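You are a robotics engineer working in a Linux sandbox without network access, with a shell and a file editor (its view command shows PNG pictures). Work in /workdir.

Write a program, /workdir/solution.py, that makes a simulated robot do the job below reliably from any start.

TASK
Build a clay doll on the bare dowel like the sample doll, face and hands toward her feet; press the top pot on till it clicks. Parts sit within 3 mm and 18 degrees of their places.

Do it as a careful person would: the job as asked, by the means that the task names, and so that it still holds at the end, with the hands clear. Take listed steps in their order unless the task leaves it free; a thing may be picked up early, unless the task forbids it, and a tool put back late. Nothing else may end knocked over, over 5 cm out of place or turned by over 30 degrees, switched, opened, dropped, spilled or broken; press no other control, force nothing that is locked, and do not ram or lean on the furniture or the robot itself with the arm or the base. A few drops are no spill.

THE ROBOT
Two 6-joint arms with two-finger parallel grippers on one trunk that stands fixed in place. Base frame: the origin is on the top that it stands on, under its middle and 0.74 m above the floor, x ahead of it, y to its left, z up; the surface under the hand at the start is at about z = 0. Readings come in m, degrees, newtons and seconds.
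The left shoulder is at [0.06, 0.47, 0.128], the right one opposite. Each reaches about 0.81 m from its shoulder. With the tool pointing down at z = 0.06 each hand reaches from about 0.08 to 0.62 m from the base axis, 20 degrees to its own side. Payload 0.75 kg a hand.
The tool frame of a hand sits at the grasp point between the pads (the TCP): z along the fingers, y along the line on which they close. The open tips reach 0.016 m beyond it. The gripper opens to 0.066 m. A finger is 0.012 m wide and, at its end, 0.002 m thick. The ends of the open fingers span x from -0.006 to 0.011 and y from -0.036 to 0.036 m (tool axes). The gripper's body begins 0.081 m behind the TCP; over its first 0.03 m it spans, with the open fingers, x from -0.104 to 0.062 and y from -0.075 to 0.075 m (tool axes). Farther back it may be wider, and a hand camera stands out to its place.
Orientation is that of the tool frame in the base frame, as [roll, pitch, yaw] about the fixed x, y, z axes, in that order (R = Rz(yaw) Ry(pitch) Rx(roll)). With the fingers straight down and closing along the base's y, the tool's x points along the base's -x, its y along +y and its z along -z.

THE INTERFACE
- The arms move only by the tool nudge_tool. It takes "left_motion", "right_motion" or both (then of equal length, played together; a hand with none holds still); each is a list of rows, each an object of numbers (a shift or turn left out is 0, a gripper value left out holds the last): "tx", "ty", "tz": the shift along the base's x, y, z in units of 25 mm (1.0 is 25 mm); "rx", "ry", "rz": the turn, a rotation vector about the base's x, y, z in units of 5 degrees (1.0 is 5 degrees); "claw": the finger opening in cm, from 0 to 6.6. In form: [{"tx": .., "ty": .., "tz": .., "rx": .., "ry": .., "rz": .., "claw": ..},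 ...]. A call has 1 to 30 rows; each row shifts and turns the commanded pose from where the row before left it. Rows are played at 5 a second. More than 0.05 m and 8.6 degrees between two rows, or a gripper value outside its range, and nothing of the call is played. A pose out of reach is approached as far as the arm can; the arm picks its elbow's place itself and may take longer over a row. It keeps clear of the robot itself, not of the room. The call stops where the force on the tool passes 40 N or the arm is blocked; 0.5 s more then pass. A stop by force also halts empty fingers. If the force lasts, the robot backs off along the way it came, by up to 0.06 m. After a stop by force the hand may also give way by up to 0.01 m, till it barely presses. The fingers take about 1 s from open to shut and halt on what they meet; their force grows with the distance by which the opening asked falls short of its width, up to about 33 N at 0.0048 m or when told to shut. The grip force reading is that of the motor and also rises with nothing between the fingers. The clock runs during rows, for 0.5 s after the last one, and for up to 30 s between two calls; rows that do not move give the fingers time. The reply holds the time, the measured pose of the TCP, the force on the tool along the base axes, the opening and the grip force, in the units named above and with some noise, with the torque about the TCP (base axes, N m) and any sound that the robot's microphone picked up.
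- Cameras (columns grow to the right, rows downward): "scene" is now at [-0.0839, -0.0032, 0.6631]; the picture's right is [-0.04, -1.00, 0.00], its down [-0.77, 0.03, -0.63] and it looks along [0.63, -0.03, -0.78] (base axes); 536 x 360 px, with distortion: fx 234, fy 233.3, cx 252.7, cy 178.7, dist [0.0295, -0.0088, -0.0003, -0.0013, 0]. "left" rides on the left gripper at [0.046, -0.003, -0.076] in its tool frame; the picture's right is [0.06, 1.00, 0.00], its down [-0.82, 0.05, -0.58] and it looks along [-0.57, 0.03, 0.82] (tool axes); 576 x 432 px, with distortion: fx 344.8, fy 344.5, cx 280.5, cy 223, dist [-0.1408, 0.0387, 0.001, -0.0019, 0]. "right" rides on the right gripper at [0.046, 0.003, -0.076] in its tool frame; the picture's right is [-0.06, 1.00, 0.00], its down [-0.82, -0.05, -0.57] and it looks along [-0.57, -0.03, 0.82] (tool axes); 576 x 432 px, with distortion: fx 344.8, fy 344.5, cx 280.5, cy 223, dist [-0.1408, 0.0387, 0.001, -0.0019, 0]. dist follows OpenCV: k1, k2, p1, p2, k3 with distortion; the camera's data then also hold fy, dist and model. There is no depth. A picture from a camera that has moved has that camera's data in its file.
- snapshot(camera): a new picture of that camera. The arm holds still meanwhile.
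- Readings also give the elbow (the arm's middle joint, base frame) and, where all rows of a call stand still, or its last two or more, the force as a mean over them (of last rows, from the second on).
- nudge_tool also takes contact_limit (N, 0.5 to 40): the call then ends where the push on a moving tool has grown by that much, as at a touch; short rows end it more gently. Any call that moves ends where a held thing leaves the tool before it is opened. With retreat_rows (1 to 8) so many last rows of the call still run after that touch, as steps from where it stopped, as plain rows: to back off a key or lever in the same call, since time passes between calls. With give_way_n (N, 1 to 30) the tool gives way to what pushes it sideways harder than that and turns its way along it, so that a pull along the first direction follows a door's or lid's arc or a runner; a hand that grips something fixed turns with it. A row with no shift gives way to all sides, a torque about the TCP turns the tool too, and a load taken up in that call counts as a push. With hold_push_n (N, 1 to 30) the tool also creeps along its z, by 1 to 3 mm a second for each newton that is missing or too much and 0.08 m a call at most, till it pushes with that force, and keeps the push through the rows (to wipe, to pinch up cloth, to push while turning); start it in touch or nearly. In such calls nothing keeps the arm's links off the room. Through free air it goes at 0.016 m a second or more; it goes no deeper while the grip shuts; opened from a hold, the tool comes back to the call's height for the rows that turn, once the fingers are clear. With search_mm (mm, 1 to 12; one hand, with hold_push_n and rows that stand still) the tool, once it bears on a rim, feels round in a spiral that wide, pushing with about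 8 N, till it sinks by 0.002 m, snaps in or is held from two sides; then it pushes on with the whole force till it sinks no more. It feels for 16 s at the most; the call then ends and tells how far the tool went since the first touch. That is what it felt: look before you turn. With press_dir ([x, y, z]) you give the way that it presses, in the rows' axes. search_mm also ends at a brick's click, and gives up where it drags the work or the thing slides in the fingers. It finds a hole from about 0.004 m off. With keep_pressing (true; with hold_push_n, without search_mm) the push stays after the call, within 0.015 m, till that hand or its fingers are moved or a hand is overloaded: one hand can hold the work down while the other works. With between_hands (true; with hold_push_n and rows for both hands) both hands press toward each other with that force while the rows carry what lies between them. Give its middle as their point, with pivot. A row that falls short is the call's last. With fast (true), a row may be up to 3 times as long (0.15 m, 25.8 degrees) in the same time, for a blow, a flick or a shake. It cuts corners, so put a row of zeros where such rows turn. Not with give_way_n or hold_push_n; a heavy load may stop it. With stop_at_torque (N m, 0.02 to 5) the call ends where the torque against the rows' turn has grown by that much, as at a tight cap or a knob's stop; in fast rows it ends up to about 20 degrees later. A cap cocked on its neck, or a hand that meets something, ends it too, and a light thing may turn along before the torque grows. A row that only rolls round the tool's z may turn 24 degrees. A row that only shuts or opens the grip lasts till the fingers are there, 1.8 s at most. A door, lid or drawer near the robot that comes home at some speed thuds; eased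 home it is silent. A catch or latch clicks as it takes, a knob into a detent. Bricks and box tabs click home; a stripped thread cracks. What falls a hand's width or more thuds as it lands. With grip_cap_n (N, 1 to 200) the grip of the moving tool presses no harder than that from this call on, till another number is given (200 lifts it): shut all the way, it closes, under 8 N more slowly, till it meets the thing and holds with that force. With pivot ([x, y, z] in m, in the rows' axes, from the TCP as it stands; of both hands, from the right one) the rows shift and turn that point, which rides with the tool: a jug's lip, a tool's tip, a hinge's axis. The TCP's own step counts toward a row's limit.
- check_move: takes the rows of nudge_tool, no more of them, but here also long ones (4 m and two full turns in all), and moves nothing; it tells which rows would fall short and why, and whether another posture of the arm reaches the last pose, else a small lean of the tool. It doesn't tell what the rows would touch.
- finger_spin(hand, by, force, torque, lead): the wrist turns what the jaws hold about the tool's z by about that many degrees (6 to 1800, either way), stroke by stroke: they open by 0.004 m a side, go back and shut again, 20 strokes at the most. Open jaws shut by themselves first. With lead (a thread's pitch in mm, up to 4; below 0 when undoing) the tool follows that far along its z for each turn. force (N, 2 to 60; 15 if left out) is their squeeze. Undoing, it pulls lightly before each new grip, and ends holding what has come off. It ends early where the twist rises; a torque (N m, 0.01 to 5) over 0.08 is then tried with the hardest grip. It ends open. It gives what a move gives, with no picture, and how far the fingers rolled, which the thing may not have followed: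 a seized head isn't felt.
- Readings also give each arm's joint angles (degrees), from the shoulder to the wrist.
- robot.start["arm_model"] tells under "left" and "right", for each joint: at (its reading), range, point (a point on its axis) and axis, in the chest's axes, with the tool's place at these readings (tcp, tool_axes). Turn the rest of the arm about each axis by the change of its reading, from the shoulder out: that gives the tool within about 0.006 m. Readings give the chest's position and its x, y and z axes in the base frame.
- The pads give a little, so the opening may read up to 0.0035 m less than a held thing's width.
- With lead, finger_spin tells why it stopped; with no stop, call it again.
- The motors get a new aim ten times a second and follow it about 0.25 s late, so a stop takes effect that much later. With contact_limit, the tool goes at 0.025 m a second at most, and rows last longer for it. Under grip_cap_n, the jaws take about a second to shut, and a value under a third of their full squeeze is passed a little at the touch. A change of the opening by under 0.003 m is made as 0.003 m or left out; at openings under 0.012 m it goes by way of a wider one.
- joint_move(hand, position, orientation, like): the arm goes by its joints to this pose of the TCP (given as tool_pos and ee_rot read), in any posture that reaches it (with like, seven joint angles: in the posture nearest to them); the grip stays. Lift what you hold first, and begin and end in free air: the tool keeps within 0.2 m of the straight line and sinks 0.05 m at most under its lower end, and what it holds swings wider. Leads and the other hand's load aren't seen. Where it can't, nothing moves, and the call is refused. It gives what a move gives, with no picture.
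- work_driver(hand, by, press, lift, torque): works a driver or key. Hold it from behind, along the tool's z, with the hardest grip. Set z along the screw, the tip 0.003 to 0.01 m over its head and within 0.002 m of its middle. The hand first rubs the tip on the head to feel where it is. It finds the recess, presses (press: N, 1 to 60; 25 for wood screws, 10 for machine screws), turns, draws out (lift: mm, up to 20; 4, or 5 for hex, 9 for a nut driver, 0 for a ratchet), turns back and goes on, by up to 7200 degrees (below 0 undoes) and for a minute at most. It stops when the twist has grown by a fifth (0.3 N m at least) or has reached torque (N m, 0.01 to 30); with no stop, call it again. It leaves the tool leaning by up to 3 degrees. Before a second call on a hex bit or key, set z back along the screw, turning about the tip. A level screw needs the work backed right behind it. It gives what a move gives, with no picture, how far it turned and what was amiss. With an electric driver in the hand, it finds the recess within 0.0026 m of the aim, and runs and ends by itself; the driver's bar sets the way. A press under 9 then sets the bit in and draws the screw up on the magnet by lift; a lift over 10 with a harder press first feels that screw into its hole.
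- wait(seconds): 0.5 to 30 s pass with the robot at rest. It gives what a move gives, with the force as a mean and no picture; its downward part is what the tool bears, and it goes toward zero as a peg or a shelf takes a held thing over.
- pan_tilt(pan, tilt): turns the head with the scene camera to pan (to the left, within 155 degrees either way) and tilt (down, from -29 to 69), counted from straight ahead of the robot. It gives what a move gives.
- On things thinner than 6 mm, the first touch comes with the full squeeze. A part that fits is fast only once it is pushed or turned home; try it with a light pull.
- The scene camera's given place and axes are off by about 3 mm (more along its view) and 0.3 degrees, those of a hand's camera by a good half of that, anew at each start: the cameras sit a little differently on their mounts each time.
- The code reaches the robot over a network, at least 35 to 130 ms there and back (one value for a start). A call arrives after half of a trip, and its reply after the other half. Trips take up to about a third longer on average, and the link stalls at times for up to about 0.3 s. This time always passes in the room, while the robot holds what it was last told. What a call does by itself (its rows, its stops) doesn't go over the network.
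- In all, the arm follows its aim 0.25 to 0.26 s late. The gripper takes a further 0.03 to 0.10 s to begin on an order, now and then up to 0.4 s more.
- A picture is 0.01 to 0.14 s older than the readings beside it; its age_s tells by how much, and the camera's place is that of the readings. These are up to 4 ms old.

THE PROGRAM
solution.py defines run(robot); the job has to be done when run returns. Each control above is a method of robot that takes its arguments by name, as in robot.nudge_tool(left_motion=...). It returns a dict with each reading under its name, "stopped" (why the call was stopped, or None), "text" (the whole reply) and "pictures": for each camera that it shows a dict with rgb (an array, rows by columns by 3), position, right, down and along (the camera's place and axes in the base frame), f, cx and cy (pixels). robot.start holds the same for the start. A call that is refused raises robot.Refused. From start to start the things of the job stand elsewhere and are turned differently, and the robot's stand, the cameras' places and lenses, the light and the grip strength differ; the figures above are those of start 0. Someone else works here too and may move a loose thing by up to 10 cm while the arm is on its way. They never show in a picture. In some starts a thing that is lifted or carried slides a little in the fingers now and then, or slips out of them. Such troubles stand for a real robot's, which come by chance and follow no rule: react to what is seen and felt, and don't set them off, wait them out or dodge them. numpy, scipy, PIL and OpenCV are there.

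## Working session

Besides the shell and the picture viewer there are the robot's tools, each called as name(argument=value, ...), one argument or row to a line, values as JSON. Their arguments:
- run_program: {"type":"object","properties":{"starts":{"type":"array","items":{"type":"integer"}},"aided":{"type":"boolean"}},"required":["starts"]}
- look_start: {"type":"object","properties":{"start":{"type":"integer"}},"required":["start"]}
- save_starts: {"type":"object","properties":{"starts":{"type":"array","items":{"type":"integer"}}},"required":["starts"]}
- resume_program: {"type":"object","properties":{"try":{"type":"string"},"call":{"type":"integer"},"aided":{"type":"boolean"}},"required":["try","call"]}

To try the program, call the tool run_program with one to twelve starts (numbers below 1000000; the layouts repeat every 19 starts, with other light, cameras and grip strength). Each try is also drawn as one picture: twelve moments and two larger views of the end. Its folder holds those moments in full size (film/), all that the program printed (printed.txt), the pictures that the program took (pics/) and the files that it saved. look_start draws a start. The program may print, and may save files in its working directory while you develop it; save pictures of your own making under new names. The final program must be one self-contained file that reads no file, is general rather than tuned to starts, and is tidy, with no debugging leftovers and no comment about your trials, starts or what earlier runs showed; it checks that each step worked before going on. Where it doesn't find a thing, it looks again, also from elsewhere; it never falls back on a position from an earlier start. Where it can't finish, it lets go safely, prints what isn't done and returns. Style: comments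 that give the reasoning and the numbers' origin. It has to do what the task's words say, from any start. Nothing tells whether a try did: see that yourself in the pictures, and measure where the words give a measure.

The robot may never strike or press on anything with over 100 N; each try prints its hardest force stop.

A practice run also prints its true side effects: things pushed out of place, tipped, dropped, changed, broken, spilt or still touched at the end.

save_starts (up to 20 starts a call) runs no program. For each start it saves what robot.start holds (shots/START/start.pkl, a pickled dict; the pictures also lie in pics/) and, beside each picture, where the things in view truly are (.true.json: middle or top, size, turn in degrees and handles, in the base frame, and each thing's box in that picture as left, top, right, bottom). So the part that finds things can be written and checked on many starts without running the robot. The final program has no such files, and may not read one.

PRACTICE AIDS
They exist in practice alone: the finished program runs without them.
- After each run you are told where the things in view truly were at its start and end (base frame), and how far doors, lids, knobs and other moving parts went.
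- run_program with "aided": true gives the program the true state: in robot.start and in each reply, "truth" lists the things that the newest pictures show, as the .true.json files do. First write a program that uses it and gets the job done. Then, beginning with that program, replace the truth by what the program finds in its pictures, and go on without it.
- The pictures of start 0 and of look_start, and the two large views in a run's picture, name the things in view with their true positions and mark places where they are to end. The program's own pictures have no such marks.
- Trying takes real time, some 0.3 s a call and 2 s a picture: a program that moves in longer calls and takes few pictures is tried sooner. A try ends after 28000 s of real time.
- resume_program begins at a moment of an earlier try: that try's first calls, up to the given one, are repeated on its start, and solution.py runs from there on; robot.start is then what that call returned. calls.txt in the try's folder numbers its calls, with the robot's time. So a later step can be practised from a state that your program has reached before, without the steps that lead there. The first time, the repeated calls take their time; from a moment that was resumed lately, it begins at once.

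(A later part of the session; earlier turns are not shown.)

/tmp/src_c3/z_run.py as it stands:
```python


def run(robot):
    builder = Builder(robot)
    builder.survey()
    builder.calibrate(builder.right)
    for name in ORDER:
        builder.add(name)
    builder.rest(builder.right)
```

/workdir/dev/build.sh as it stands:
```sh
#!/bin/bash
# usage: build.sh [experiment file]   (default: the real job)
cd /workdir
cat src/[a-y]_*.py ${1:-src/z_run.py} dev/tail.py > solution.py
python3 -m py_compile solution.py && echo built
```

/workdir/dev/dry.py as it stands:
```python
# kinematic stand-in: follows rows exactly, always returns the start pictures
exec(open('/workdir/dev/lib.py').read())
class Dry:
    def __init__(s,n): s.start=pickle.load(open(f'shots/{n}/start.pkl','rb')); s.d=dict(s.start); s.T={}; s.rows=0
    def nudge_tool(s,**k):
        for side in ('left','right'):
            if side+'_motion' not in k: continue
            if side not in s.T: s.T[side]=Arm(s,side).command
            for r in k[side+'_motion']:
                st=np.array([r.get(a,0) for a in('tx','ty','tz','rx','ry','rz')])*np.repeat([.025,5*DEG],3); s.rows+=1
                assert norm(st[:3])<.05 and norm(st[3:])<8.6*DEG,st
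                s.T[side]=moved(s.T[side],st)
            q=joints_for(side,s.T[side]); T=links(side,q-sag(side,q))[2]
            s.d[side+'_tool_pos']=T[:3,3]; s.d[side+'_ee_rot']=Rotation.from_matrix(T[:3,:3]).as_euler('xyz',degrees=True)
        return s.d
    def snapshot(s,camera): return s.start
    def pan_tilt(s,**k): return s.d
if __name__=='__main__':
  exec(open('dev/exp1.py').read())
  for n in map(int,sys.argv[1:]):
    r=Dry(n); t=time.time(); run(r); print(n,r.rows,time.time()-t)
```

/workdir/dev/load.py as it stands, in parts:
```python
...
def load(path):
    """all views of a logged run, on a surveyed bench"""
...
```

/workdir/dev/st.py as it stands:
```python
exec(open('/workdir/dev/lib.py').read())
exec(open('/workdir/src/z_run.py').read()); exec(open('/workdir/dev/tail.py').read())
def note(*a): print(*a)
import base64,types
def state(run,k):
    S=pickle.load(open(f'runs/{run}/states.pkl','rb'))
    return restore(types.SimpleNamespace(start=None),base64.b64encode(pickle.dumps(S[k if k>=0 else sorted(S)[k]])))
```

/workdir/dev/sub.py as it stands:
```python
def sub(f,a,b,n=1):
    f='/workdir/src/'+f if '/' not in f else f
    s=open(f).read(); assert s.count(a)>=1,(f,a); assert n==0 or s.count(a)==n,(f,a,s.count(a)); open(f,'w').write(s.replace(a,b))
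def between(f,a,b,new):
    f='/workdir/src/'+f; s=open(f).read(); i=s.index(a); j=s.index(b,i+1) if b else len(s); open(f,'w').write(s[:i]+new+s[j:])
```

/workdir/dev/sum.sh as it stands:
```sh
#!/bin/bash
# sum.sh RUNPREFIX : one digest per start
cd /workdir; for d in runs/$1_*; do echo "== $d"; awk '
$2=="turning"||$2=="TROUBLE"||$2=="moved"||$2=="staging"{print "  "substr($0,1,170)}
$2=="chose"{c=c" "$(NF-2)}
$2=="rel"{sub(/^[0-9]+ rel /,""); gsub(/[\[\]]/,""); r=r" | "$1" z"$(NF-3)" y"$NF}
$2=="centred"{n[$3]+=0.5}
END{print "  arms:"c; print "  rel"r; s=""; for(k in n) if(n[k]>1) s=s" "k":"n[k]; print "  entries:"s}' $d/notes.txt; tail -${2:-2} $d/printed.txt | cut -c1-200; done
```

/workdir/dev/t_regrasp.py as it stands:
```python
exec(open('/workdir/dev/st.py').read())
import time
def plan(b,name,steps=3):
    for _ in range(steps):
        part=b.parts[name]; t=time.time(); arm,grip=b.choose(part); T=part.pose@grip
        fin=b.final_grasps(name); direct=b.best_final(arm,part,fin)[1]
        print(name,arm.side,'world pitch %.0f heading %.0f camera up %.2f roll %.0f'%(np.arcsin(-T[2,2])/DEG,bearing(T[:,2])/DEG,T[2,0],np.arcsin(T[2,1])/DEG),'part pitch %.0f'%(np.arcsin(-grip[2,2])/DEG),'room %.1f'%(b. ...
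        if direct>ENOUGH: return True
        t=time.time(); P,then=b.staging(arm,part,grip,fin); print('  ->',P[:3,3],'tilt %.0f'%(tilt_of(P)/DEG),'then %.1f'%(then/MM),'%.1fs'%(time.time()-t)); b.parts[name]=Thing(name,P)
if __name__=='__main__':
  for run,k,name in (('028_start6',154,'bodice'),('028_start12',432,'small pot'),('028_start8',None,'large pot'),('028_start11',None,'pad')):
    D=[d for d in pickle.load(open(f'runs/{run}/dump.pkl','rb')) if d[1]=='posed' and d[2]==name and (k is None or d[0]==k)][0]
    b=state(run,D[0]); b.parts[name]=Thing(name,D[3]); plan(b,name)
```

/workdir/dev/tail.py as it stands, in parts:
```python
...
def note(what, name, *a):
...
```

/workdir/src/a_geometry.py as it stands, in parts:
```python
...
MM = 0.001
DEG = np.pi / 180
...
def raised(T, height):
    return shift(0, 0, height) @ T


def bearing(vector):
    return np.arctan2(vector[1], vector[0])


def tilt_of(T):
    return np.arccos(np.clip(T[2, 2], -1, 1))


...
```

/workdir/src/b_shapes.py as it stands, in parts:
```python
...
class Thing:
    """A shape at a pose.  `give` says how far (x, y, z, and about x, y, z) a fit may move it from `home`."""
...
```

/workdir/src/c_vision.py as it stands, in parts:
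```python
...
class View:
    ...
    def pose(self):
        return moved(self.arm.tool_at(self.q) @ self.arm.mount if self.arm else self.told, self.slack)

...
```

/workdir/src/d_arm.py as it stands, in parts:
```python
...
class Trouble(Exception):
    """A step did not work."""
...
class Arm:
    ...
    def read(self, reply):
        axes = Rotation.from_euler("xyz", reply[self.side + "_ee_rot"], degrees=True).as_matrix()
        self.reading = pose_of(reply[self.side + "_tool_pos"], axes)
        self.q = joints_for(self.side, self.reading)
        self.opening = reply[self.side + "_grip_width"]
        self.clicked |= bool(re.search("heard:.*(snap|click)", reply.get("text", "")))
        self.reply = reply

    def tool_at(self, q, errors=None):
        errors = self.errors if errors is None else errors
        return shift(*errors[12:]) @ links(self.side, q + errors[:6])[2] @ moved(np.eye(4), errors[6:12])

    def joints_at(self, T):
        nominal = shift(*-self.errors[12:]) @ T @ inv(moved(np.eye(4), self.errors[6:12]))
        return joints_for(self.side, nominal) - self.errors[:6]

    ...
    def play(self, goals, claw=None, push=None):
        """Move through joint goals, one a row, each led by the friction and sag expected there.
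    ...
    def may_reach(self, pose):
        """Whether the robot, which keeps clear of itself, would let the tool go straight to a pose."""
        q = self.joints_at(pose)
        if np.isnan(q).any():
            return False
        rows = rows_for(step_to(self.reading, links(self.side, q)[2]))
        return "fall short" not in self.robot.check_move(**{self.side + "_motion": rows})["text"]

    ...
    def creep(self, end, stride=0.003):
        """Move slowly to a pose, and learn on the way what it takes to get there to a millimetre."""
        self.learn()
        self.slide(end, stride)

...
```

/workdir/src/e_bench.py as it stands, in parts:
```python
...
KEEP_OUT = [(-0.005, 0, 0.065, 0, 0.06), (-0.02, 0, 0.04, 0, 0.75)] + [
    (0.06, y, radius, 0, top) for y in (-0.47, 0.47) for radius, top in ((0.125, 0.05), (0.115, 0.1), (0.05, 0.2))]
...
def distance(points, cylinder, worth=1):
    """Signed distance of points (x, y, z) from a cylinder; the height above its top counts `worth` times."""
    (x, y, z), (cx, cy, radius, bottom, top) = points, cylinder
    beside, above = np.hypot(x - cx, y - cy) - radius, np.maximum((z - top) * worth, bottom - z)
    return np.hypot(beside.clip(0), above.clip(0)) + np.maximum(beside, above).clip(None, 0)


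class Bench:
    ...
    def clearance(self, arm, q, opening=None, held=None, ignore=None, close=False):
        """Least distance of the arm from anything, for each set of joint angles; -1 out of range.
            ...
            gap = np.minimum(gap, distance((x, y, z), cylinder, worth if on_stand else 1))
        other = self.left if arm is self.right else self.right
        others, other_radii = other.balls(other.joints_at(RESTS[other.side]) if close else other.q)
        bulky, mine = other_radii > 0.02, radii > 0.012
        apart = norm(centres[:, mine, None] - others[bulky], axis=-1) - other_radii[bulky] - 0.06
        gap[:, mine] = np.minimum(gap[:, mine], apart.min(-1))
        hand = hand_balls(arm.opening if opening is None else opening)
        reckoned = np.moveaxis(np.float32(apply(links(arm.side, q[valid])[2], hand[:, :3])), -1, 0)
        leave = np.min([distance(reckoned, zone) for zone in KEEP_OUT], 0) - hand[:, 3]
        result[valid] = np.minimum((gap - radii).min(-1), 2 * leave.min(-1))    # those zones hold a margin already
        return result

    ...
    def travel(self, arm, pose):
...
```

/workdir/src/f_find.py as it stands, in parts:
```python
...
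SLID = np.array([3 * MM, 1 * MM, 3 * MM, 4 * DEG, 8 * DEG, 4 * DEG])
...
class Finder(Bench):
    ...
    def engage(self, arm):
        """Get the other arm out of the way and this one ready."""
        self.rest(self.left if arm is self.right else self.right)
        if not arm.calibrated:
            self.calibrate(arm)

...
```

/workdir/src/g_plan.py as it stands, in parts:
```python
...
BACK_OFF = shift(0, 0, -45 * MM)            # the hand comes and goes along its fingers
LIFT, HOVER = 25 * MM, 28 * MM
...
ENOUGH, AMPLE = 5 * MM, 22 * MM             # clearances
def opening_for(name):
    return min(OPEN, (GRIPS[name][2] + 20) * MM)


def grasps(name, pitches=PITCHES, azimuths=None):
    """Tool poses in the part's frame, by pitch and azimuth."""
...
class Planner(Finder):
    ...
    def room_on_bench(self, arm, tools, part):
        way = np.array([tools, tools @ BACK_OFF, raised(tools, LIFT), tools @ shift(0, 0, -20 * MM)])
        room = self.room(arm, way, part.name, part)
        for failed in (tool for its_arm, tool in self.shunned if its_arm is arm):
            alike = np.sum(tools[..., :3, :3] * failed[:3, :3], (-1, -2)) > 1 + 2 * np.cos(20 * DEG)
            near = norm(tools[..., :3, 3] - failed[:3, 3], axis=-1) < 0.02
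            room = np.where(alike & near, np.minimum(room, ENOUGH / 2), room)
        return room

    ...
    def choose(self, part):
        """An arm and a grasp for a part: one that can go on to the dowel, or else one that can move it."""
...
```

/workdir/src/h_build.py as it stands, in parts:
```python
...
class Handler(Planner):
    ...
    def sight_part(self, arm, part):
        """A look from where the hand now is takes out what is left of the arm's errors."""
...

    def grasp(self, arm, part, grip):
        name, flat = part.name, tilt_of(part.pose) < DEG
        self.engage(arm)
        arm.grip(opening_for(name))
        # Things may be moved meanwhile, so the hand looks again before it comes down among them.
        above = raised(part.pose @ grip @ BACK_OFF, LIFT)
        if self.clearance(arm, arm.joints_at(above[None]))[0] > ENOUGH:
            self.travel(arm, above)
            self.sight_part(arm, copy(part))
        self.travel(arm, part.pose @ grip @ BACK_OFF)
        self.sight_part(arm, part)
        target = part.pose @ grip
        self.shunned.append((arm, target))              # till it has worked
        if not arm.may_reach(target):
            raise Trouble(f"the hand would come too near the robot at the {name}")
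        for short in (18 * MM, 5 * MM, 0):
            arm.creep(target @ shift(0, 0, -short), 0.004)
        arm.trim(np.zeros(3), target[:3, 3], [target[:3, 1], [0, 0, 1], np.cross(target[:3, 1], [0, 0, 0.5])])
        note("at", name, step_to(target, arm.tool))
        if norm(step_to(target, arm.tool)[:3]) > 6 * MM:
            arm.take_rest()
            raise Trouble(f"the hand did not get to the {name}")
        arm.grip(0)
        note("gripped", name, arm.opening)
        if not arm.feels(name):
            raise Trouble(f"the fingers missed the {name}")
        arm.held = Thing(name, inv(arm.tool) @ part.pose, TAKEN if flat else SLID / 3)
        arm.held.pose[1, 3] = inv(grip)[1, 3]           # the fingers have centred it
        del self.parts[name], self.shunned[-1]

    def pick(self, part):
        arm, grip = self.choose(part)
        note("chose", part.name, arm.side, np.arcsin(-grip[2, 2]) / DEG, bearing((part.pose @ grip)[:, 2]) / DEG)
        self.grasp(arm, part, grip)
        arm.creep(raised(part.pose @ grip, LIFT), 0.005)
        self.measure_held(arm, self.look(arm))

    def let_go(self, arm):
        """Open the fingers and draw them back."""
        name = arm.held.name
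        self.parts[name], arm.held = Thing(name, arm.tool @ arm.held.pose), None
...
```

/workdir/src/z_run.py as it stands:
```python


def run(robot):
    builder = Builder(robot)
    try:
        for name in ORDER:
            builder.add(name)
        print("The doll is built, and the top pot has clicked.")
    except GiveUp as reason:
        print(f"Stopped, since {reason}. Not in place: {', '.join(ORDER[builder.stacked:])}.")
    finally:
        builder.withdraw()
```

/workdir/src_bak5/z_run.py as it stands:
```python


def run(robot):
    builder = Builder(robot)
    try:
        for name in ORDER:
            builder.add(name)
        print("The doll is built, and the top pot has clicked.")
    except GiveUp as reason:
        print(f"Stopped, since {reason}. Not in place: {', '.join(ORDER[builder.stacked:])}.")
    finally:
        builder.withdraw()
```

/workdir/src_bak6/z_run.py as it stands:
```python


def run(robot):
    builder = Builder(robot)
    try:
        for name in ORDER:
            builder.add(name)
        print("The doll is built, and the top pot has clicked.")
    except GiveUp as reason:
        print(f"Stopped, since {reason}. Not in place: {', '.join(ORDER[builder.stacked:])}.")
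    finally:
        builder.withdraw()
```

```bash
cd /workdir && cat > /tmp/t.py <<'P'
exec(open('/workdir/dev/st.py').read())
np.set_printoptions(precision=0,linewidth=250)
PP=np.array([32,41,50,60,73,81,90,100,112,124,136])*DEG
def show(r): 
    for p,row in zip(PP,r): print('%3.0f'%(p/DEG),' '.join('  .' if x<-.03 else '%3.0f'%(x*1000) for x in row))
for run,name,sides in (('028_start12','small pot',['right']),('028_start8','large pot',['right','left'])):
  D=[d for d in pickle.load(open(f'runs/{run}/dump.pkl','rb')) if d[1]=='posed' and d[2]==name][0]
  b=state(run,D[0]); part=b.parts[name]=Thing(name,D[3])
  print(part.pose[:3,3]*1000, b.stand.pose[:3,3]*1000, b.sample.pose[:3,3]*1000,{k:(v.pose[:2,3]*1000) for k,v in b.parts.items()})
  T=part.pose@grasps(name,PP)
  print('   ',' '.join('%3.0f'%(bearing(t[:,2])/DEG/10) for t in T[0]))
  for s in sides:
    arm=getattr(b,s); print(s,arm.calibrated)
    show(b.clearance(arm,arm.joints_at(T),opening_for(name),ignore=part,close=True))
    if name=='large pot':
        K=KEEP_OUT[:]; KEEP_OUT[:]=[(5,5,.1,0,1)]; print('without')
        show(b.clearance(arm,arm.joints_at(T),opening_for(name),ignore=part,close=True)); KEEP_OUT[:]=K
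P
python3 /tmp/t.py
```

```text
[ 142. -355.    9.] [191. -66.  10.] [190. 167.   9.] {'small pot': array([ 142., -355.])}
    -17 -16 -15 -14 -13 -12 -11 -10  -9  -8  -7  -6  -5  -4  -3  -2  -1  -0   1   2   3   4   5   6   7   8   9  10  11  12  13  14  15  16  17  18
right True
 32   .   .   .   .   .   .   .   .   .   .   .   .   .   .   .   .   .   .   .   .   .   .   .   .   .   .   .   .   .   .   .   .   .   .   .   .
 41   .   .   .   .   .   .   .   .   .   .   .   .   .   .   .   .   .   .   .   .   .   .   .   .   .   .   .   .   .   .   .   .   . -25   .   .
 50   .   .   .   .   .   .   .   .   .   .   .   .   .   .   .   .   .   .   .   .   .   .   .   .   .   .   .   .   .   .   .   .   .   . -28   .
 60 -27   .   .   .   .   .   .   .   .   .   .   .   .   .   .   .   .   .   .   .   .   .   .   .   .   .   .   .   .   .   .   .   .   .   .   .
 73   . -29   .   .   .   .   . -22   .   .   .   .   .   .   .   .   .   .   .   .   .   .   .   .   .   .   .   .   .   .   .   .   .   .   .   .
 81   .   . -29   .   .   .   . -26   .   .   .   .   .   .   .   .   .   .   .   .   .   .   .   .   .   .   .   .   .   .   .   .   .   .   .   .
 90   .   .   .   .   .   .   .   .   .   .   .   .   .   .   .   .   .   .   .   .   .   . -21 -11 -27   .   .   .   .   .   .   .   .   .   .   .
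100   .   .   .   .   .   .   .   .   .   .   .   .   .   .   .   .   .   .   .   . -27 -16  -7   0  -9 -21   .   .   .   .   .   .   .   .   .   .
112   .   .   .   .   .   .   .   .   .   .   .   .   .   .   .   .   .   .   . -27 -21 -14  -7   0 -10 -20 -30   .   .   .   .   .   .   .   .   .
124   .   .   .   .   .   .   .   .   .   .   .   .   .   .   .   .   .   . -27 -23 -19 -13  -6   1 -10 -20 -30   .   .   .   .   .   .   .   .   .
136   .   .   .   .   .   .   .   .   .   .   .   .   .   .   . -29 -28 -26 -23 -20 -16 -11  -4   2  -8 -19 -29   .   .   .   .   .   .   .   .   .
[90. 14.  0.] [188.  29.   9.] [190. 264.   9.] {'large pot': array([90., 14.]), 'small pot': array([ 258., -246.])}
     18 -17 -16 -15 -14 -13 -12 -11 -10  -9  -8  -7  -6  -5  -4  -3  -2  -1  -0   1   2   3   4   5   6   7   8   9  10  11  12  13  14  15  16  17
right True
 32   .   .   .   .   .   .   .   .   .   .   .   .   .   .   .   .   .   .   .   .   .   .   .   .   .   .   .   . -16  -4  -5 -14 -21   . -28 -25
 41   .   .   .   .   .   .   .   .   .   .   .   .   .   .   .   .   .   .   .   .   .   .   .   .   .   .   .   . -20 -14  -4  -9 -21 -26 -26 -26
 50   .   .   .   .   .   .   .   .   .   .   .   .   .   .   .   .   .   .   .   .   .   .   .   .   .   .   .   .   . -22 -12 -11 -19 -18 -16 -25
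 60   .   .   . -27 -14 -16 -19 -10   .   .   .   .   .   .   .   .   .   .   .   .   .   . -29   .   .   .   .   . -29 -27 -19 -11 -19 -16 -13 -25
 73  -9 -10  -9  -6  -1   3  -8 -22   .   .   .   .   .   .   . -30 -16 -19 -27 -30 -25 -15 -17 -26   .   .   .   .   .   . -28 -19  -8   3  -0  -5
 81   .   .   .   . -13  -7 -15 -28   .   .   .   .   .   . -28 -21  -7 -14 -21 -21 -21 -15  -7 -19 -26   .   .   .   .   .   . -26 -14  -6  -5   .
 90   .   .   .   . -17 -17 -22   .   .   .   .   .   .   . -21 -11  -1 -15 -27   . -28 -16  -2 -10 -20   .   .   .   .   .   .   . -22 -17 -13   .
100   .   .   .   . -17 -25 -28   .   .   .   .   .   . -24 -12   1  -1 -14 -19 -26 -19 -16  -2   2 -14 -25   .   .   .   .   .   .   . -27 -19   .
112   .   .   .   .   .   .   .   .   .   .   . -30 -24 -14 -14  -8 -10 -19 -28 -30 -27 -20 -11  -8 -14 -15 -27 -29 -30   .   .   .   .   . -29   .
124   .   .   .   .   .   .   .   .   .   . -29 -25 -15 -11 -20 -20 -13 -27   .   .   . -29 -26 -20 -20   .   .   .   .   .   .   .   .   .   .   .
136   .   .   .   .   .   .   .   .   .   . -23 -16  -6 -10 -20 -25 -25 -25   .   .   .   .   .   .   .   .   .   .   .   .   .   .   .   .   .   .
without
 32   .   .   .   .   .   .   .   .   .   .   .   .   .   .   .   .   .   .   .   .   .   .   .   .   . -23   .   .   9   2  -5 -14 -21   . -28 -25
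 41   .   .   .   .   .   .   .   .   .   .   .   .   .   .   .   .   .   .   .   .   . -29   .   .   . -22 -14   .   9   7   1  -9 -21 -26 -26 -26
 50   .   .   .   .   .   .   .   .   .   .   .   .   . -25   .   .   .   .   .   .   .   . -29   .   . -23   .   .   .   9   0 -11 -19 -18 -16 -25
 60   .   .   . -27 -14 -16 -19 -10   .   .   . -11 -16 -24 -27   .   .   .   .   .   . -30 -20 -26 -27 -22 -14 -10  -2   5  -3 -11 -19 -16 -13 -25
 73  -9 -10  -9  -6  -1   3  -4  -7   .   .   . -10 -16 -18 -17 -12  -9 -13 -15 -14 -15 -11  -6 -13 -18 -18 -15 -10  -8  -3  -3  -7  -3   3  -0  -5
 81  -5  -4  -6  -2   9  12   6   2   .   .   . -11 -14 -13  -9  -3  -2 -14 -21 -21 -21 -15  -4  -4 -10 -14 -13 -10  -9  -7  -3   2   6  12   4  -5
 90 -22 -21 -23 -12   5   7  -1  -6   .   .   . -10  -9  -5   1   8  -1 -15 -27   . -28 -16  -2   6  -1  -7 -10 -10  -8 -10  -9  -5   1   9  -2 -18
100   .   .   . -16   3  -5 -11 -14   .   .   .  -7  -3  -2   3  10  -1 -14 -19 -26 -19 -16  -2  11   3  -3  -4  -8  -9 -11 -14 -14 -10  -3  -5 -24
112   .   .   . -21 -11 -18 -21 -20 -15   .  -6   0  -3 -11 -14  -8 -10 -19 -28 -30 -27 -20 -11  -8 -14 -10  -3  -1  -7 -11 -17 -21 -21 -20 -24 -25
124   .   .   .   . -24 -29 -29 -23 -15   .  -0   6  -0 -11 -20 -20 -13 -27   .   .   . -29 -26 -20 -20   .   .   .   .   . -16 -24 -29   .   .   .
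136   .   .   .   .   .   .   . -22   .   .   2  -1  -1 -10 -20 -25 -25 -25   .   .   .   .   .   .   .   .   .   .   .   .   .   .   .   .   .   .
left True
 32   .   .   . -25 -28   . -21 -15 -19   .   .   .   .   .   .   .   .   .   .   .   .   .   .   .   .   .   .   .   .   .   .   .   .   . -28 -25
 41   .   .   . -26 -26 -26 -21 -16 -21   .   .   .   .   .   .   .   .   .   .   .   .   .   .   .   .   .   .   .   .   .   .   .   .   . -26 -26
 50   .   .   . -27 -16 -18 -19 -14 -22   .   .   .   .   .   .   .   .   .   .   .   .   .   .   .   .   .   .   .   .   . -17 -11 -19 -18   . -27
 60   .   .   . -27 -14 -16 -19 -10 -23   .   .   .   .   .   .   .   .   .   .   .   .   .   .   .   .   .   .   .   .   . -24 -13 -19 -16 -25 -25
 73 -16 -12 -15 -17  -6   3  -5 -18 -28   .   .   .   .   .   .   . -22   .   .   .   .   . -18 -26   .   .   .   .   .   .   . -24 -13   0  -3 -16
 81   .   .   .   . -17  -5 -14 -23   .   .   .   .   .   . -28 -24 -12 -14 -21 -21 -21 -15  -4 -17 -24   .   .   .   .   .   . -30 -19 -10 -15   .
 90   .   .   .   . -20 -15 -21 -29   .   .   .   .   .   . -23 -14  -1 -15 -27   . -28 -16  -2  -6 -21 -29   .   .   .   .   .   . -26 -20 -21   .
100   .   .   .   . -17 -25 -29   .   .   .   .   .   . -24 -17  -2  -1 -14 -19 -26 -19 -16  -2   6 -11 -21   .   .   .   .   .   .   . -30 -22   .
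112   .   .   .   .   .   .   .   .   .   .   .   . -25 -16 -14  -8 -10 -19 -28 -30 -27 -20 -11  -8 -14 -14 -26   .   .   .   .   .   .   .   .   .
124   .   .   .   .   .   .   .   .   .   .   . -27 -17 -11 -20 -20   . -30   .   .   . -29 -14 -20 -20 -12 -23   .   .   .   .   .   .   .   .   .
136   .   .   .   .   .   .   .   .   .   .   .   .   .   .   . -29 -25 -25   .   .   . -25 -25 -25 -20 -17 -23   .   .   .   .   .   .   .   .   .
without
 32   .   .   . -25 -28   . -21 -14  -5   .   .  -2 -14 -26   .   .   .   .   .   .   .   .   .   .   .   .   .   .   .   .   .   .   .   . -28 -25
 41   .   .   . -26 -26 -26 -21  -9   1   6   6  -6 -16 -26   .   .   .   .   .   .   .   .   .   .   .   .   .   .   .   .   .   .   .   . -26 -26
 50   .   .   . -27 -16 -18 -19 -10   0   .   .  -9 -17 -25   .   . -27   .   .   .   .   .   .   .   . -23   .   .   .   .   0 -11 -19 -18   . -27
 60   .   .   . -27 -14 -16 -19 -10  -2   4  -4 -11 -16 -24 -27 -25 -19   .   .   .   .   . -28 -26 -27 -22   .   .   .   .  -3 -11 -19 -16 -25 -25
 73  -9 -10  -9  -6  -1   3  -4  -7  -3  -4  -9 -10 -16 -18 -17 -12  -9 -13 -15 -14 -15 -11  -6 -13 -18 -18   .   .   .   .  -3  -7  -3   3  -0  -5
 81  -5  -4  -6  -2   9  12   6   2  -4  -8  -9 -11 -14 -13  -9  -3  -2 -14 -21 -21 -21 -15  -4  -4 -10 -14   .   .   .   .  -3   2   6  12   4  -5
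 90 -22 -21 -23 -12   5   7  -1  -6 -10 -10  -8 -10  -9  -5   1   8  -1 -15 -27   . -28 -16  -2   6  -1  -7 -10   .   .   .  -9  -5   1   9  -2 -18
100   .   .   . -16   3  -5 -11 -14 -14 -10  -9  -7  -3  -2   3  10  -1 -14 -19 -26 -19 -16  -2  11   3  -3  -4   .   . -11 -14 -14 -10  -3  -5 -24
112   .   .   . -21 -14 -18 -21 -20 -15 -10  -6   0  -3 -11 -14  -8 -10 -19 -28 -30 -27 -20 -11  -8 -14 -10  -3   .   . -11 -17 -21 -21 -17 -15 -27
124   .   .   .   .   . -29 -29 -23 -15  -9  -0   6  -0 -11 -20 -20   . -30   .   .   . -29 -14 -20 -20 -10  -0   .   . -10 -16 -24 -29 -28 -22   .
136   .   .   .   .   .   .   .   .   .   .   .   .   .   .   . -29 -25 -25   .   .   . -25 -25 -25 -20 -10  -1   6   .  -7 -16 -26   .   .   .   .
```

```bash
cd /workdir && python3 - <<'P'
exec(open('dev/sub.py').read())
sub('e_bench.py','''        leave = np.min([distance(reckoned, zone) for zone in KEEP_OUT], 0) - hand[:, 3]
        result[valid] = np.minimum((gap - radii).min(-1), 2 * leave.min(-1))    # those zones hold a margin already
''','''        leave = (np.min([distance(reckoned, zone) for zone in KEEP_OUT], 0) - hand[:, 3]).min(-1)
        # Those zones are drawn up to 12 mm too wide, so their rim is worth a try as a last resort.
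        result[valid] = np.minimum((gap - radii).min(-1), np.maximum(2 * leave, (leave + 12 * MM) / 4))
''')
sub('g_plan.py','''np.cos(20 * DEG)
            near''','''np.cos(9 * DEG)
            near''')
sub('g_plan.py','''np.where(alike & near, np.minimum(room, ENOUGH / 2), room)''','''np.where(alike & near, room / 20, room)''')
between('h_build.py','''    def grasp(self''','''        for short in (18''','''    def approach(self, arm, part, grip):
        """Bring the open hand before a part; False if the robot would not let it go on from there."""
        self.engage(arm)
        arm.grip(opening_for(part.name))
        self.shunned.append((arm, part.pose @ grip))    # till it has worked
        # Things may be moved meanwhile, so the hand looks again before it comes down among them.
        above = raised(part.pose @ grip @ BACK_OFF, LIFT)
        if self.clearance(arm, arm.joints_at(above[None]))[0] > ENOUGH:
            self.travel(arm, above)
            self.sight_part(arm, copy(part))
        self.travel(arm, part.pose @ grip @ BACK_OFF)
        self.sight_part(arm, part)
        return arm.may_reach(part.pose @ grip)

    def grasp(self, arm, part, grip):
        name, target = part.name, part.pose @ grip
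''')
sub('h_build.py','''TAKEN if flat else SLID / 3)''','''TAKEN if tilt_of(part.pose) < DEG else SLID / 3)''')
between('h_build.py','''    def pick(self''','''        arm.creep(raised(part.pose @ grip, LIFT)''','''    def pick(self, part):
        for _ in range(6):
            arm, grip = self.choose(part)
            note("chose", part.name, arm.side, np.arcsin(-grip[2, 2]) / DEG, bearing((part.pose @ grip)[:, 2]) / DEG)
            if self.approach(arm, part, grip):
                break
        else:
            raise Trouble(f"the {part.name} is too near the robot")
        self.grasp(arm, part, grip)
''')
sub('h_build.py','''        self.grasp(arm, part, grip)
        arm.play(arm.joints_at(arm.tool_at(arm.goal) @ arm.held.pose''','''        if not self.approach(arm, part, grip):
            raise Trouble(f"the {part.name} is too near the robot")
        self.grasp(arm, part, grip)
        arm.play(arm.joints_at(arm.tool_at(arm.goal) @ arm.held.pose''')
P
python3 dev/t_regrasp.py; cat dev/t_plan.py
```

```text
bodice right world pitch 62 heading 29 camera up -0.47 roll 0 part pitch -20 room 15.2 direct -1000.0 0.2s
  -> [ 0.23 -0.16  0.01] tilt 90 then 4.0 0.0s
bodice right world pitch 62 heading 180 camera up 0.47 roll 0 part pitch 28 room 22.0 direct -1000.0 0.4s
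  -> [ 0.24 -0.16  0.  ] tilt 0 then 12.3 0.2s
bodice right world pitch 45 heading -180 camera up -0.71 roll 0 part pitch 45 room 21.6 direct 21.6 0.1s
small pot right world pitch 68 heading -121 camera up 0.37 roll -0 part pitch 68 room 3.0 direct -1000.0 1.5s
  -> [ 0.3  -0.14  0.01] tilt 0 then 21.8 0.1s
small pot right world pitch 60 heading 80 camera up -0.50 roll 0 part pitch 60 room 22.0 direct 21.8 0.8s
large pot left world pitch 90 heading -56 camera up 0.00 roll -0 part pitch 90 room 2.3 direct -35.1 3.3s
  -> [0.37 0.02 0.  ] tilt 0 then 20.3 0.3s
large pot right world pitch 55 heading 20 camera up -0.57 roll 0 part pitch 55 room 22.0 direct 22.0 0.8s
pad left world pitch 55 heading -107 camera up -0.57 roll 0 part pitch 55 room 11.3 direct 11.3 0.8s
exec(open('/workdir/dev/dry.py').read().split("if __name__")[0])
def bench(n):
    r=Dry(n); b=Builder(r)
    f=(glob.glob(f'shots/{n}/pics/*scene*.true.json') or glob.glob(f'shots/{n}/*scene*.true.json'))[0]
    T=json.load(open(f)); T=truth(T if isinstance(T,list) else T['things'])
    if 'stand' not in T or 'board' not in T or 'sample' not in T:
        c=T['sample'].pose[:3,3] if 'sample' in T else T['stand'].pose[:3,3]+[0,.235,0]
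        T.setdefault('stand',Thing('stand',shift(*(c-[0,.235,0])))); T.setdefault('sample',Thing('sample',shift(*c))); T['board']=Thing('board',shift(c[0]+.04,c[1]-.235,0))
    b.board=Thing('board',shift(*T['board'].pose[:2,3],0)); b.stand=T['stand']; b.sample=T['sample']
    b.parts={k:T[k] for k in ORDER if k in T}
    for t in b.parts.values():
        if t.tilt>=2: t.pose[2,3]=BOARD[2]
    for a in b.arms: a.q=a.goal=a.joints_at(RESTS[a.side]); a.calibrated=True
    return b
if __name__=='__main__':
  for n in map(int,sys.argv[1:]):
    b=bench(n); out=[]; t0=time.time()
    for name in ORDER:
        if name in b.parts:
            p=b.parts[name]
            try:
                arm,g=b.choose(p); fin=b.final_grasps(name); _,room=b.best_final(arm,p,fin)
                out.append('%s %s%s p%.0f h%.0f r%.0f'%(name[:3],arm.side[0].upper(),'' if room>ENOUGH else '*',np.arcsin(-g[2,2])/DEG,bearing((p.pose@g)[:,2])/DEG,room/MM))
            except Trouble as e: out.append(name[:3]+' NONE(%d)'%len(b.final_grasps(name)[b.right][0]))
            del b.parts[name]
        b.stacked+=1
    print(n,np.round(b.stand.pose[:2,3],2),'%.0fs'%(time.time()-t0),' | '.join(out))
```

```bash
cd /workdir && nproc && (for i in 0 1 2 3 4 5 6 7 8 9 10 11 12 13 14 15 16 17 18; do echo $i; done | xargs -P 4 -n 1 python3 dev/t_plan.py 2>&1 | sort -n | cut -c1-260); dev/build.sh
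```

```text
2
0 [0.34 0.03] 6s ski R p35 h-67 r21 | fri R p35 h18 r21 | bod R* p56 h25 r-1000 | nec R p55 h70 r19 | hea R p50 h-11 r22 | pad L p73 h86 r19 | lar R p50 h118 r22 | sma R p60 h-52 r22
1 [0.24 0.03] 10s ski R p35 h149 r16 | fri L p35 h-149 r21 | bod R p45 h116 r22 | nec R p66 h-15 r13 | hea L p50 h163 r13 | pad R p73 h11 r20 | lar R p50 h83 r22 | sma R p60 h-23 r22
2 [ 0.24 -0.07] 9s ski R p35 h-32 r13 | fri L p38 h-61 r15 | bod R p45 h-42 r22 | nec R p55 h108 r19 | hea R p73 h-131 r16 | pad R p55 h-94 r22 | lar R p50 h10 r22 | sma R p60 h123 r22
3 [ 0.24 -0.02] 11s ski R p38 h142 r9 | fri R p35 h-4 r6 | bod R p45 h-180 r22 | nec R p55 h128 r19 | hea R p50 h3 r22 | pad R p55 h-24 r22 | lar R p50 h9 r22 | sma R p60 h140 r22
4 [0.34 0.03] 7s ski R p35 h82 r18 | fri R p38 h108 r15 | bod R p35 h32 r14 | nec R p55 h-25 r19 | hea R p50 h50 r22 | pad R p55 h-48 r22 | lar R p50 h87 r22 | sma R p60 h-166 r22
5 [0.18 0.03] 9s ski R p38 h91 r14 | fri L p38 h-60 r15 | bod R* p66 h-55 r-1000 | nec R p55 h-180 r19 | hea R p35 h101 r19 | pad R p55 h13 r22 | lar R p55 h100 r22 | sma R p60 h93 r22
6 [0.34 0.03] 8s ski R p35 h-37 r13 | fri L p35 h-133 r21 | bod R p45 h-54 r22 | nec R p55 h106 r19 | hea R* p60 h35 r-1000 | pad R p55 h12 r22 | lar R p50 h87 r22 | sma R p60 h88 r22
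7 [0.24 0.03] 10s ski R p38 h119 r13 | fri R p38 h102 r15 | bod R p45 h131 r22 | nec R p55 h79 r19 | hea L p60 h-159 r18 | pad R p55 h116 r22 | lar R p55 h100 r22 | sma R p60 h95 r22
8 [0.18 0.03] 15s ski R p38 h97 r14 | fri R p35 h117 r12 | bod R* p66 h33 r-1000 | nec R p55 h90 r19 | hea L p60 h162 r22 | pad R p55 h-38 r22 | lar R* p81 h-132 r-45 | sma R p60 h110 r22
9 [0.28 0.03] 9s ski R p38 h53 r14 | fri R p38 h-1 r15 | bod R p55 h91 r13 | nec R p55 h127 r19 | hea L p50 h-87 r17 | pad R p66 h11 r18 | lar R p50 h10 r22 | sma R p60 h-178 r22
10 [0.34 0.03] 8s ski R p35 h75 r12 | fri L p35 h-6 r14 | bod R p45 h97 r22 | nec R p60 h88 r19 | hea R p66 h-50 r17 | pad L p73 h15 r22 | lar R p50 h119 r22 | sma R p60 h-1 r22
11 [0.18 0.03] 10s ski R p38 h132 r14 | fri R p35 h130 r17 | bod R p50 h-1 r19 | nec R p55 h130 r19 | hea L p60 h-180 r22 | pad L p60 h-104 r12 | lar R p50 h126 r22 | sma R p60 h0 r22
12 [ 0.19 -0.07] 10s ski R p38 h119 r13 | fri R p38 h145 r14 | bod R p50 h157 r14 | nec R p38 h53 r7 | hea R p50 h85 r22 | pad R p55 h88 r22 | lar R p50 h43 r22 | sma R* p80 h-126 r-1000
13 [ 0.24 -0.02] 10s ski R p35 h-64 r19 | fri R p38 h133 r15 | bod R p45 h-33 r22 | nec R p55 h-0 r16 | hea R p41 h53 r17 | pad R p55 h-36 r22 | lar R p50 h96 r22 | sma R p60 h-44 r22
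14 [ 0.28 -0.02] 9s ski R p35 h135 r13 | fri R p35 h18 r12 | bod R* p66 h-11 r-1000 | nec R p55 h123 r19 | hea L p45 h30 r20 | pad R p55 h83 r22 | lar R p50 h-46 r22 | sma R p60 h25 r22
15 [0.28 0.03] 9s ski R p35 h-28 r21 | fri R p38 h51 r15 | bod R p50 h-69 r19 | nec R p55 h78 r19 | hea L p50 h-118 r11 | pad R p55 h1 r22 | lar R p50 h10 r22 | sma R p60 h7 r22
16 [0.18 0.03] 8s ski R p35 h20 r15 | fri R p35 h142 r17 | bod R p50 h-59 r19 | nec R p55 h98 r19 | hea L p73 h-66 r17 | pad R p55 h-34 r22 | lar R p50 h10 r22 | sma R p60 h68 r22
17 [ 0.28 -0.02] 7s ski R p35 h137 r21 | fri R p38 h111 r14 | bod R p45 h-35 r22 | nec R p55 h88 r19 | hea R p45 h84 r15 | pad R p55 h176 r22 | lar R p50 h83 r22 | sma R p60 h13 r22
18 [ 0.18 -0.02] 7s ski R p38 h141 r14 | fri L p38 h-11 r12 | bod R p50 h-40 r19 | nec R p55 h111 r19 | hea R p66 h173 r22 | pad R p55 h72 r22 | lar R p50 h94 r22 | sma R p60 h-15 r22
built
```

run_program(
  starts=[6,8,10,11,12],
  aided=true,
)

```text
start 6: the program ran to its end; ended at 329 s after 208 calls; force stops 0; side effects: doll bodice is still touched; picture: runs/033_start6/film.png
truly, at the start (base frame, m): doll skirt middle [0.242, -0.253, 0.017], turned 13.0 degrees; doll frill middle [0.46, 0.204, 0.023], turned -123.0 degrees; doll bodice middle [0.499, -0.206, 0.02], turned -54.0 degrees; doll necklace middle [0.427, 0.0, 0.014], turned -74.0 degrees; doll head middle [0.5, -0.095, 0.018], turned -15.0 degrees; pot pad middle [0.521, -0.01, 0.005], turned 102.0 degrees; large water pot middle [0.351, -0.074, 0.025], turned -53.0 degrees; small water pot middle [0.346, -0.218, 0.022], turned -2.0 degrees; doll stand middle [0.335, 0.03, 0.115], turned 90.0 degrees; narrow project board middle [0.375, 0.03, 0.005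], turned 90.0 degrees; sample doll middle [0.338, 0.265, 0.122], turned 90.0 degrees
truly, at the end (base frame, m): doll skirt middle [0.336, 0.03, 0.042], turned 19.0 degrees; doll frill middle [0.336, 0.03, 0.073], turned -14.0 degrees; doll bodice middle [0.294, -0.502, 0.298], turned -98.0 degrees; doll necklace middle [0.427, 0.0, 0.014], turned -74.0 degrees; doll head middle [0.5, -0.095, 0.018], turned -15.0 degrees; pot pad middle [0.521, -0.01, 0.005], turned 102.0 degrees; large water pot middle [0.351, -0.074, 0.025], turned -53.0 degrees; small water pot middle [0.346, -0.218, 0.022], turned -2.0 degrees; sample doll middle [0.338, 0.265, 0.122], turned 90.0 degrees
Trying again, since no place to put the bodice down.
Trying again, since no place to put the bodice down.
Trying again, since no place to put the bodice down.
Trying again, since no place to put the bodice down.
Trying again, since no place to put the bodice down.
Trying again, since no place to put the bodice down.
Trying again, since no place to put the bodice down.
Trying again, since no place to put the bodice down.
Trying again, since no place to put the bodice down.
Stopped, since no place to put the bodice down. Not in place: bodice, necklace, head, pad, large pot, small pot.
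calls 209 cpu 42

start 8: the program ran to its end; ended at 982 s after 602 calls; force stops 0; side effects: none; picture: runs/033_start8/film.png
truly, at the start (base frame, m): doll skirt middle [0.134, -0.14, 0.026], turned -173.0 degrees; doll frill middle [0.362, 0.112, 0.014], turned 47.0 degrees; doll bodice middle [0.022, -0.157, 0.018], turned -57.0 degrees; doll necklace middle [0.294, -0.05, 0.014], turned 180.0 degrees; doll head middle [0.253, 0.119, 0.027], turned -98.0 degrees; pot pad middle [0.373, -0.042, 0.005], turned -138.0 degrees; large water pot middle [0.085, 0.015, 0.016], turned -102.0 degrees; small water pot middle [0.251, -0.243, 0.022], turned 20.0 degrees; narrow project board middle [0.225, 0.03, 0.005], turned 90.0 degrees; doll stand middle [0.185, 0.03, 0.115], turned 90.0 degrees; sample doll middle [0.188, 0.265, 0.122], turned 90.0 degrees
truly, at the end (base frame, m): doll skirt middle [0.18, 0.032, 0.042], turned -172.0 degrees; doll frill middle [0.181, 0.031, 0.073], turned 13.0 degrees; doll bodice middle [0.187, 0.032, 0.105], turned 92.0 degrees; doll necklace middle [0.181, 0.032, 0.127], turned -141.0 degrees; doll head middle [0.174, 0.032, 0.15], turned 89.0 degrees; large water pot middle [0.181, 0.031, 0.193], turned -164.0 degrees; small water pot middle [0.181, 0.031, 0.222], turned 178.0 degrees; sample doll middle [0.187, 0.265, 0.122], turned 90.0 degrees
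Trying again, since the frill is no longer where it was.
Trying again, since the dowel is not where it was.
The doll is built, and the top pot has clicked.
calls 603 cpu 83

start 10: the program ran to its end; ended at 826 s after 535 calls; force stops 0; side effects: none; picture: runs/033_start10/film.png
truly, at the start (base frame, m): doll skirt middle [0.525, 0.081, 0.017], turned 115.0 degrees; doll frill middle [0.35, 0.13, 0.023], turned -156.0 degrees; doll bodice middle [0.211, -0.113, 0.018], turned 97.0 degrees; doll necklace middle [0.433, 0.008, 0.014], turned 108.0 degrees; doll head middle [0.443, -0.085, 0.027], turned 0.0 degrees; pot pad middle [0.437, 0.115, 0.014], turned -135.0 degrees; large water pot middle [0.365, -0.076, 0.025], turned 29.0 degrees; small water pot middle [0.502, -0.267, 0.013], turned -81.0 degrees; doll stand middle [0.335, 0.03, 0.115], turned 90.0 degrees; narrow project board middle [0.375, 0.03, 0.005], turned 90.0 degrees; sample doll middle [0.338, 0.265, 0.122], turned 90.0 degrees
truly, at the end (base frame, m): doll skirt middle [0.338, 0.034, 0.042], turned 58.0 degrees; doll frill middle [0.338, 0.034, 0.073], turned -173.0 degrees; doll bodice middle [0.344, 0.033, 0.105], turned 89.0 degrees; doll necklace middle [0.338, 0.034, 0.127], turned 79.0 degrees; doll head middle [0.331, 0.033, 0.15], turned 95.0 degrees; pot pad middle [0.338, 0.034, 0.172], turned 151.0 degrees; large water pot middle [0.338, 0.034, 0.193], turned 77.0 degrees; small water pot middle [0.338, 0.034, 0.222], turned -18.0 degrees; sample doll middle [0.338, 0.265, 0.122], turned 90.0 degrees
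The doll is built, and the top pot has clicked.
calls 536 cpu 72

start 11: the program ran to its end; ended at 984 s after 626 calls; force stops 0; side effects: none; picture: runs/033_start11/film.png
truly, at the start (base frame, m): doll skirt middle [0.37, -0.029, 0.017], turned -58.0 degrees; doll frill middle [0.295, 0.111, 0.023], turned -170.0 degrees; doll bodice middle [0.306, -0.222, 0.027], turned -1.0 degrees; doll necklace middle [0.275, -0.07, 0.014], turned 90.0 degrees; doll head middle [0.294, 0.216, 0.027], turned -90.0 degrees; pot pad middle [0.08, 0.047, 0.005], turned 6.0 degrees; large water pot middle [0.215, -0.069, 0.025], turned 36.0 degrees; small water pot middle [0.313, -0.116, 0.022], turned -90.0 degrees; sample doll middle [0.188, 0.265, 0.122], turned 90.0 degrees; narrow project board middle [0.225, 0.03, 0.005], turned 90.0 degrees; doll stand middle [0.185, 0.03, 0.115], turned 90.0 degrees
truly, at the end (base frame, m): doll skirt middle [0.177, 0.028, 0.042], turned -17.0 degrees; doll frill middle [0.177, 0.028, 0.073], turned -174.0 degrees; doll bodice middle [0.183, 0.028, 0.105], turned 90.0 degrees; doll head middle [0.171, 0.027, 0.15], turned 94.0 degrees; pot pad middle [0.178, 0.028, 0.172], turned -10.0 degrees; large water pot middle [0.177, 0.028, 0.193], turned 89.0 degrees; small water pot middle [0.177, 0.028, 0.222], turned 168.0 degrees; sample doll middle [0.187, 0.265, 0.122], turned 90.0 degrees
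Trying again, since the skirt is no longer where it was.
Trying again, since the pad is no longer where it was.
Trying again, since the pad is no longer where it was.
The doll is built, and the top pot has clicked.
calls 627 cpu 93

start 12: the program ran to its end; ended at 803 s after 538 calls; force stops 0; side effects: none; picture: runs/033_start12/film.png
truly, at the start (base frame, m): doll skirt middle [0.372, -0.257, 0.017], turned -21.0 degrees; doll frill middle [0.201, 0.066, 0.023], turned 65.0 degrees; doll bodice middle [0.145, -0.266, 0.027], turned -113.0 degrees; doll necklace middle [0.106, -0.059, 0.005], turned 113.0 degrees; doll head middle [0.306, -0.059, 0.027], turned 135.0 degrees; pot pad middle [0.246, -0.215, 0.014], turned -32.0 degrees; large water pot middle [0.164, -0.16, 0.025], turned 33.0 degrees; small water pot middle [0.131, -0.357, 0.022], turned -106.0 degrees; sample doll middle [0.188, 0.165, 0.122], turned 90.0 degrees
truly, at the end (base frame, m): doll skirt middle [0.18, -0.069, 0.042], turned -146.0 degrees; doll frill middle [0.18, -0.068, 0.073], turned -39.0 degrees; doll bodice middle [0.187, -0.068, 0.105], turned 95.0 degrees; doll head middle [0.174, -0.069, 0.15], turned 92.0 degrees; large water pot middle [0.181, -0.069, 0.193], turned 58.0 degrees; small water pot middle [0.18, -0.069, 0.222], turned 80.0 degrees; sample doll middle [0.187, 0.165, 0.122], turned 90.0 degrees
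Trying again, since the skirt is no longer where it was.
The doll is built, and the top pot has clicked.
calls 539 cpu 74
```

```bash
cd /workdir && dev/sum.sh 033 1; sed -n '/chose bodice/,$p' runs/033_start6/notes.txt | head -20 | cut -c1-220; grep -h -B2 "no longer\|not where" runs/033_start{8,11,12}/notes.txt | cut -c1-200
```

```text
== runs/033_start10
  arms: right left right right right left right right
  rel | skirt z0.7 y-5.7 | frill z0.7 y-1.5 | bodice z-0.3 y-0.1 | necklace z0.7 y2.8 | head z-0.5 y2.9 | pad z0.3 y6.3 | large z41.9 y-5.6 | large z-0.1 y3.0 | small z1.3 y-2.2
  entries:
calls 536 cpu 72
== runs/033_start11
  35 TROUBLE skirt the skirt is no longer where it was
  338 TROUBLE pad the pad is no longer where it was
  352 TROUBLE pad the pad is no longer where it was
  arms: right right right right right left left left left right right
  rel | skirt z1.1 y-2.1 | frill z0.9 y12.3 | bodice z0.0 y-6.3 | necklace z-0.1 y-0.1 | head z-0.8 y-1.9 | pad z-0.0 y3.9 | large z38.4 y-7.9 | large z-0.5 y3.5 | small z2.6 y7.0 | small z1.6 y11.9 | small z0.8 y2.6
  entries:
calls 627 cpu 93
== runs/033_start12
  43 TROUBLE skirt the skirt is no longer where it was
  48 moved skirt [382.5 -253.2 1.3] [376.0 -286.0 0.0] 0.92
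  arms: right right right right right right right right right
  rel | skirt z1.1 y1.5 | frill z0.2 y-0.1 | bodice z-0.7 y-0.1 | necklace z0.2 y9.8 | head z-0.4 y0.6 | pad z0.2 y7.3 | large z39.8 y2.9 | large z-0.7 y-18.8 | small z1.9 y12.1
  entries: small:3
calls 539 cpu 74
== runs/033_start6
  170 TROUBLE bodice no place to put the bodice down
  175 TROUBLE bodice no place to put the bodice down
  178 TROUBLE bodice no place to put the bodice down
  181 TROUBLE bodice no place to put the bodice down
  184 TROUBLE bodice no place to put the bodice down
  187 TROUBLE bodice no place to put the bodice down
  190 TROUBLE bodice no place to put the bodice down
  193 TROUBLE bodice no place to put the bodice down
  196 TROUBLE bodice no place to put the bodice down
  199 TROUBLE bodice no place to put the bodice down
  arms: right left right
  rel | skirt z1.0 y3.6 | frill z1.0 y-0.1
  entries:
calls 209 cpu 42
== runs/033_start8
  86 TROUBLE frill the frill is no longer where it was
  91 moved frill [366.2 112.1 0.5] [376.0 197.0 0.0] 0.92
  436 TROUBLE large pot the dowel is not where it was
  443 staging large pot [295.0 -148.0 9.0]
  arms: right right right right right left right right right right
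  rel | skirt z0.9 y-2.1 | frill z0.3 y-2.7 | bodice z-0.0 y2.9 | necklace z0.5 y15.0 | head z-0.4 y-1.4 | pad z0.1 y-1.8 | large z-0.2 y-13.4 | large z-0.2 y13.3 | small z1.7 y13.7
  entries: pad:3
calls 603 cpu 83
155 chose bodice right -20.00 28.82
157 stock  [-0.4 -0.2 -3.1 -0.1 0.4 -0.1]
158 near bodice 0.78 [481.0 -210.3 11.6] tilt 81.8 yaw -70 moved [0.2 0.6 -0.6 0.6 1.0 0.2] TRUE [499.0 -206.0 20.0] tilt 82 yaw -144
159 stock  [0.7 -0.7 -0.9 -0.1 0.1 -0.3]
160 near bodice 0.80 [480.7 -210.2 11.6] tilt 81.9 yaw -70 moved [-0.1 0.7 -0.5 0.4 1.0 0.2] TRUE [499.0 -206.0 20.0] tilt 82 yaw -144
167 at bodice [-0.5 1.4 0.3 0.7 0.5 -0.3]
168 gripped bodice 33.30
170 fits bodice 0.33 [42.3 32.4 62.4] [0.9 3.3 -2.2 -1.9 -4.4 11.2]
170 held bodice 0.62 [477.1 -209.4 34.2] tilt 77.2 yaw -82 moved [0.0 0.0 0.0 0.0 0.0 0.0] TRUE [496.0 -209.0 42.0] tilt 77 yaw -151
170 TROUBLE bodice no place to put the bodice down
174 stock  [0.4 -0.0 -1.4 0.1 -0.0 -0.2]
175 TROUBLE bodice no place to put the bodice down
178 TROUBLE bodice no place to put the bodice down
181 TROUBLE bodice no place to put the bodice down
184 TROUBLE bodice no place to put the bodice down
187 TROUBLE bodice no place to put the bodice down
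190 TROUBLE bodice no place to put the bodice down
193 TROUBLE bodice no place to put the bodice down
196 TROUBLE bodice no place to put the bodice down
199 TROUBLE bodice no place to put the bodice down
85 stock  [-1.9 0.1 0.3 -0.6 0.0 -0.0]
86 near frill 0.07 [363.2 115.9 2.1] tilt 0.0 yaw 3 moved [-2.9 3.8 1.6 -0.0 -0.0 0.0] TRUE [376.0 199.0 14.0] tilt 0 yaw -36
86 TROUBLE frill the frill is no longer where it was
--
436 dowel stand 0.11 [178.5 41.8 9.6] tilt 0.0 yaw -1 moved [1.3 2.4 0.6 -0.0 0.0 -0.0] TRUE [181.0 31.0 115.0] tilt 0 yaw -1
436 dowel stand 0.06 [191.2 21.0 9.0] tilt 0.0 yaw -1 moved [-0.7 0.7 0.0 -0.0 -0.0 0.0] TRUE [181.0 31.0 115.0] tilt 0 yaw -1
436 TROUBLE large pot the dowel is not where it was
--
34 stock  [-0.4 -0.8 0.3 -0.1 -0.3 0.0]
35 near skirt 0.10 [369.6 -33.4 1.8] tilt 0.0 yaw 1 moved [-1.5 2.9 1.1 -0.0 -0.0 0.1] TRUE [380.0 -1.0 17.0] tilt 0 yaw -147
35 TROUBLE skirt the skirt is no longer where it was
--
337 stock  [-0.7 0.8 -3.8 0.0 -0.1 -0.1]
338 near pad 0.28 [80.8 41.0 0.5] tilt 0.0 yaw -38 moved [0.6 -0.0 1.0 -0.0 0.0 0.9] TRUE [80.0 47.0 5.0] tilt 0 yaw -84
338 TROUBLE pad the pad is no longer where it was
--
351 stock  [-1.2 0.6 -3.2 0.0 -0.1 -0.0]
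352 near pad 0.25 [80.6 40.6 0.3] tilt 0.0 yaw -15 moved [0.1 -0.5 0.6 -0.0 0.0 0.5] TRUE [80.0 47.0 5.0] tilt 0 yaw -84
352 TROUBLE pad the pad is no longer where it was
--
42 stock  [0.6 -0.3 0.4 -0.4 -0.3 -0.1]
43 near skirt 0.09 [380.7 -253.7 1.7] tilt 0.0 yaw -1 moved [-1.8 -0.6 0.4 -0.0 -0.0 -0.0] TRUE [364.0 -287.0 17.0] tilt 0 yaw -112
43 TROUBLE skirt the skirt is no longer where it was
```

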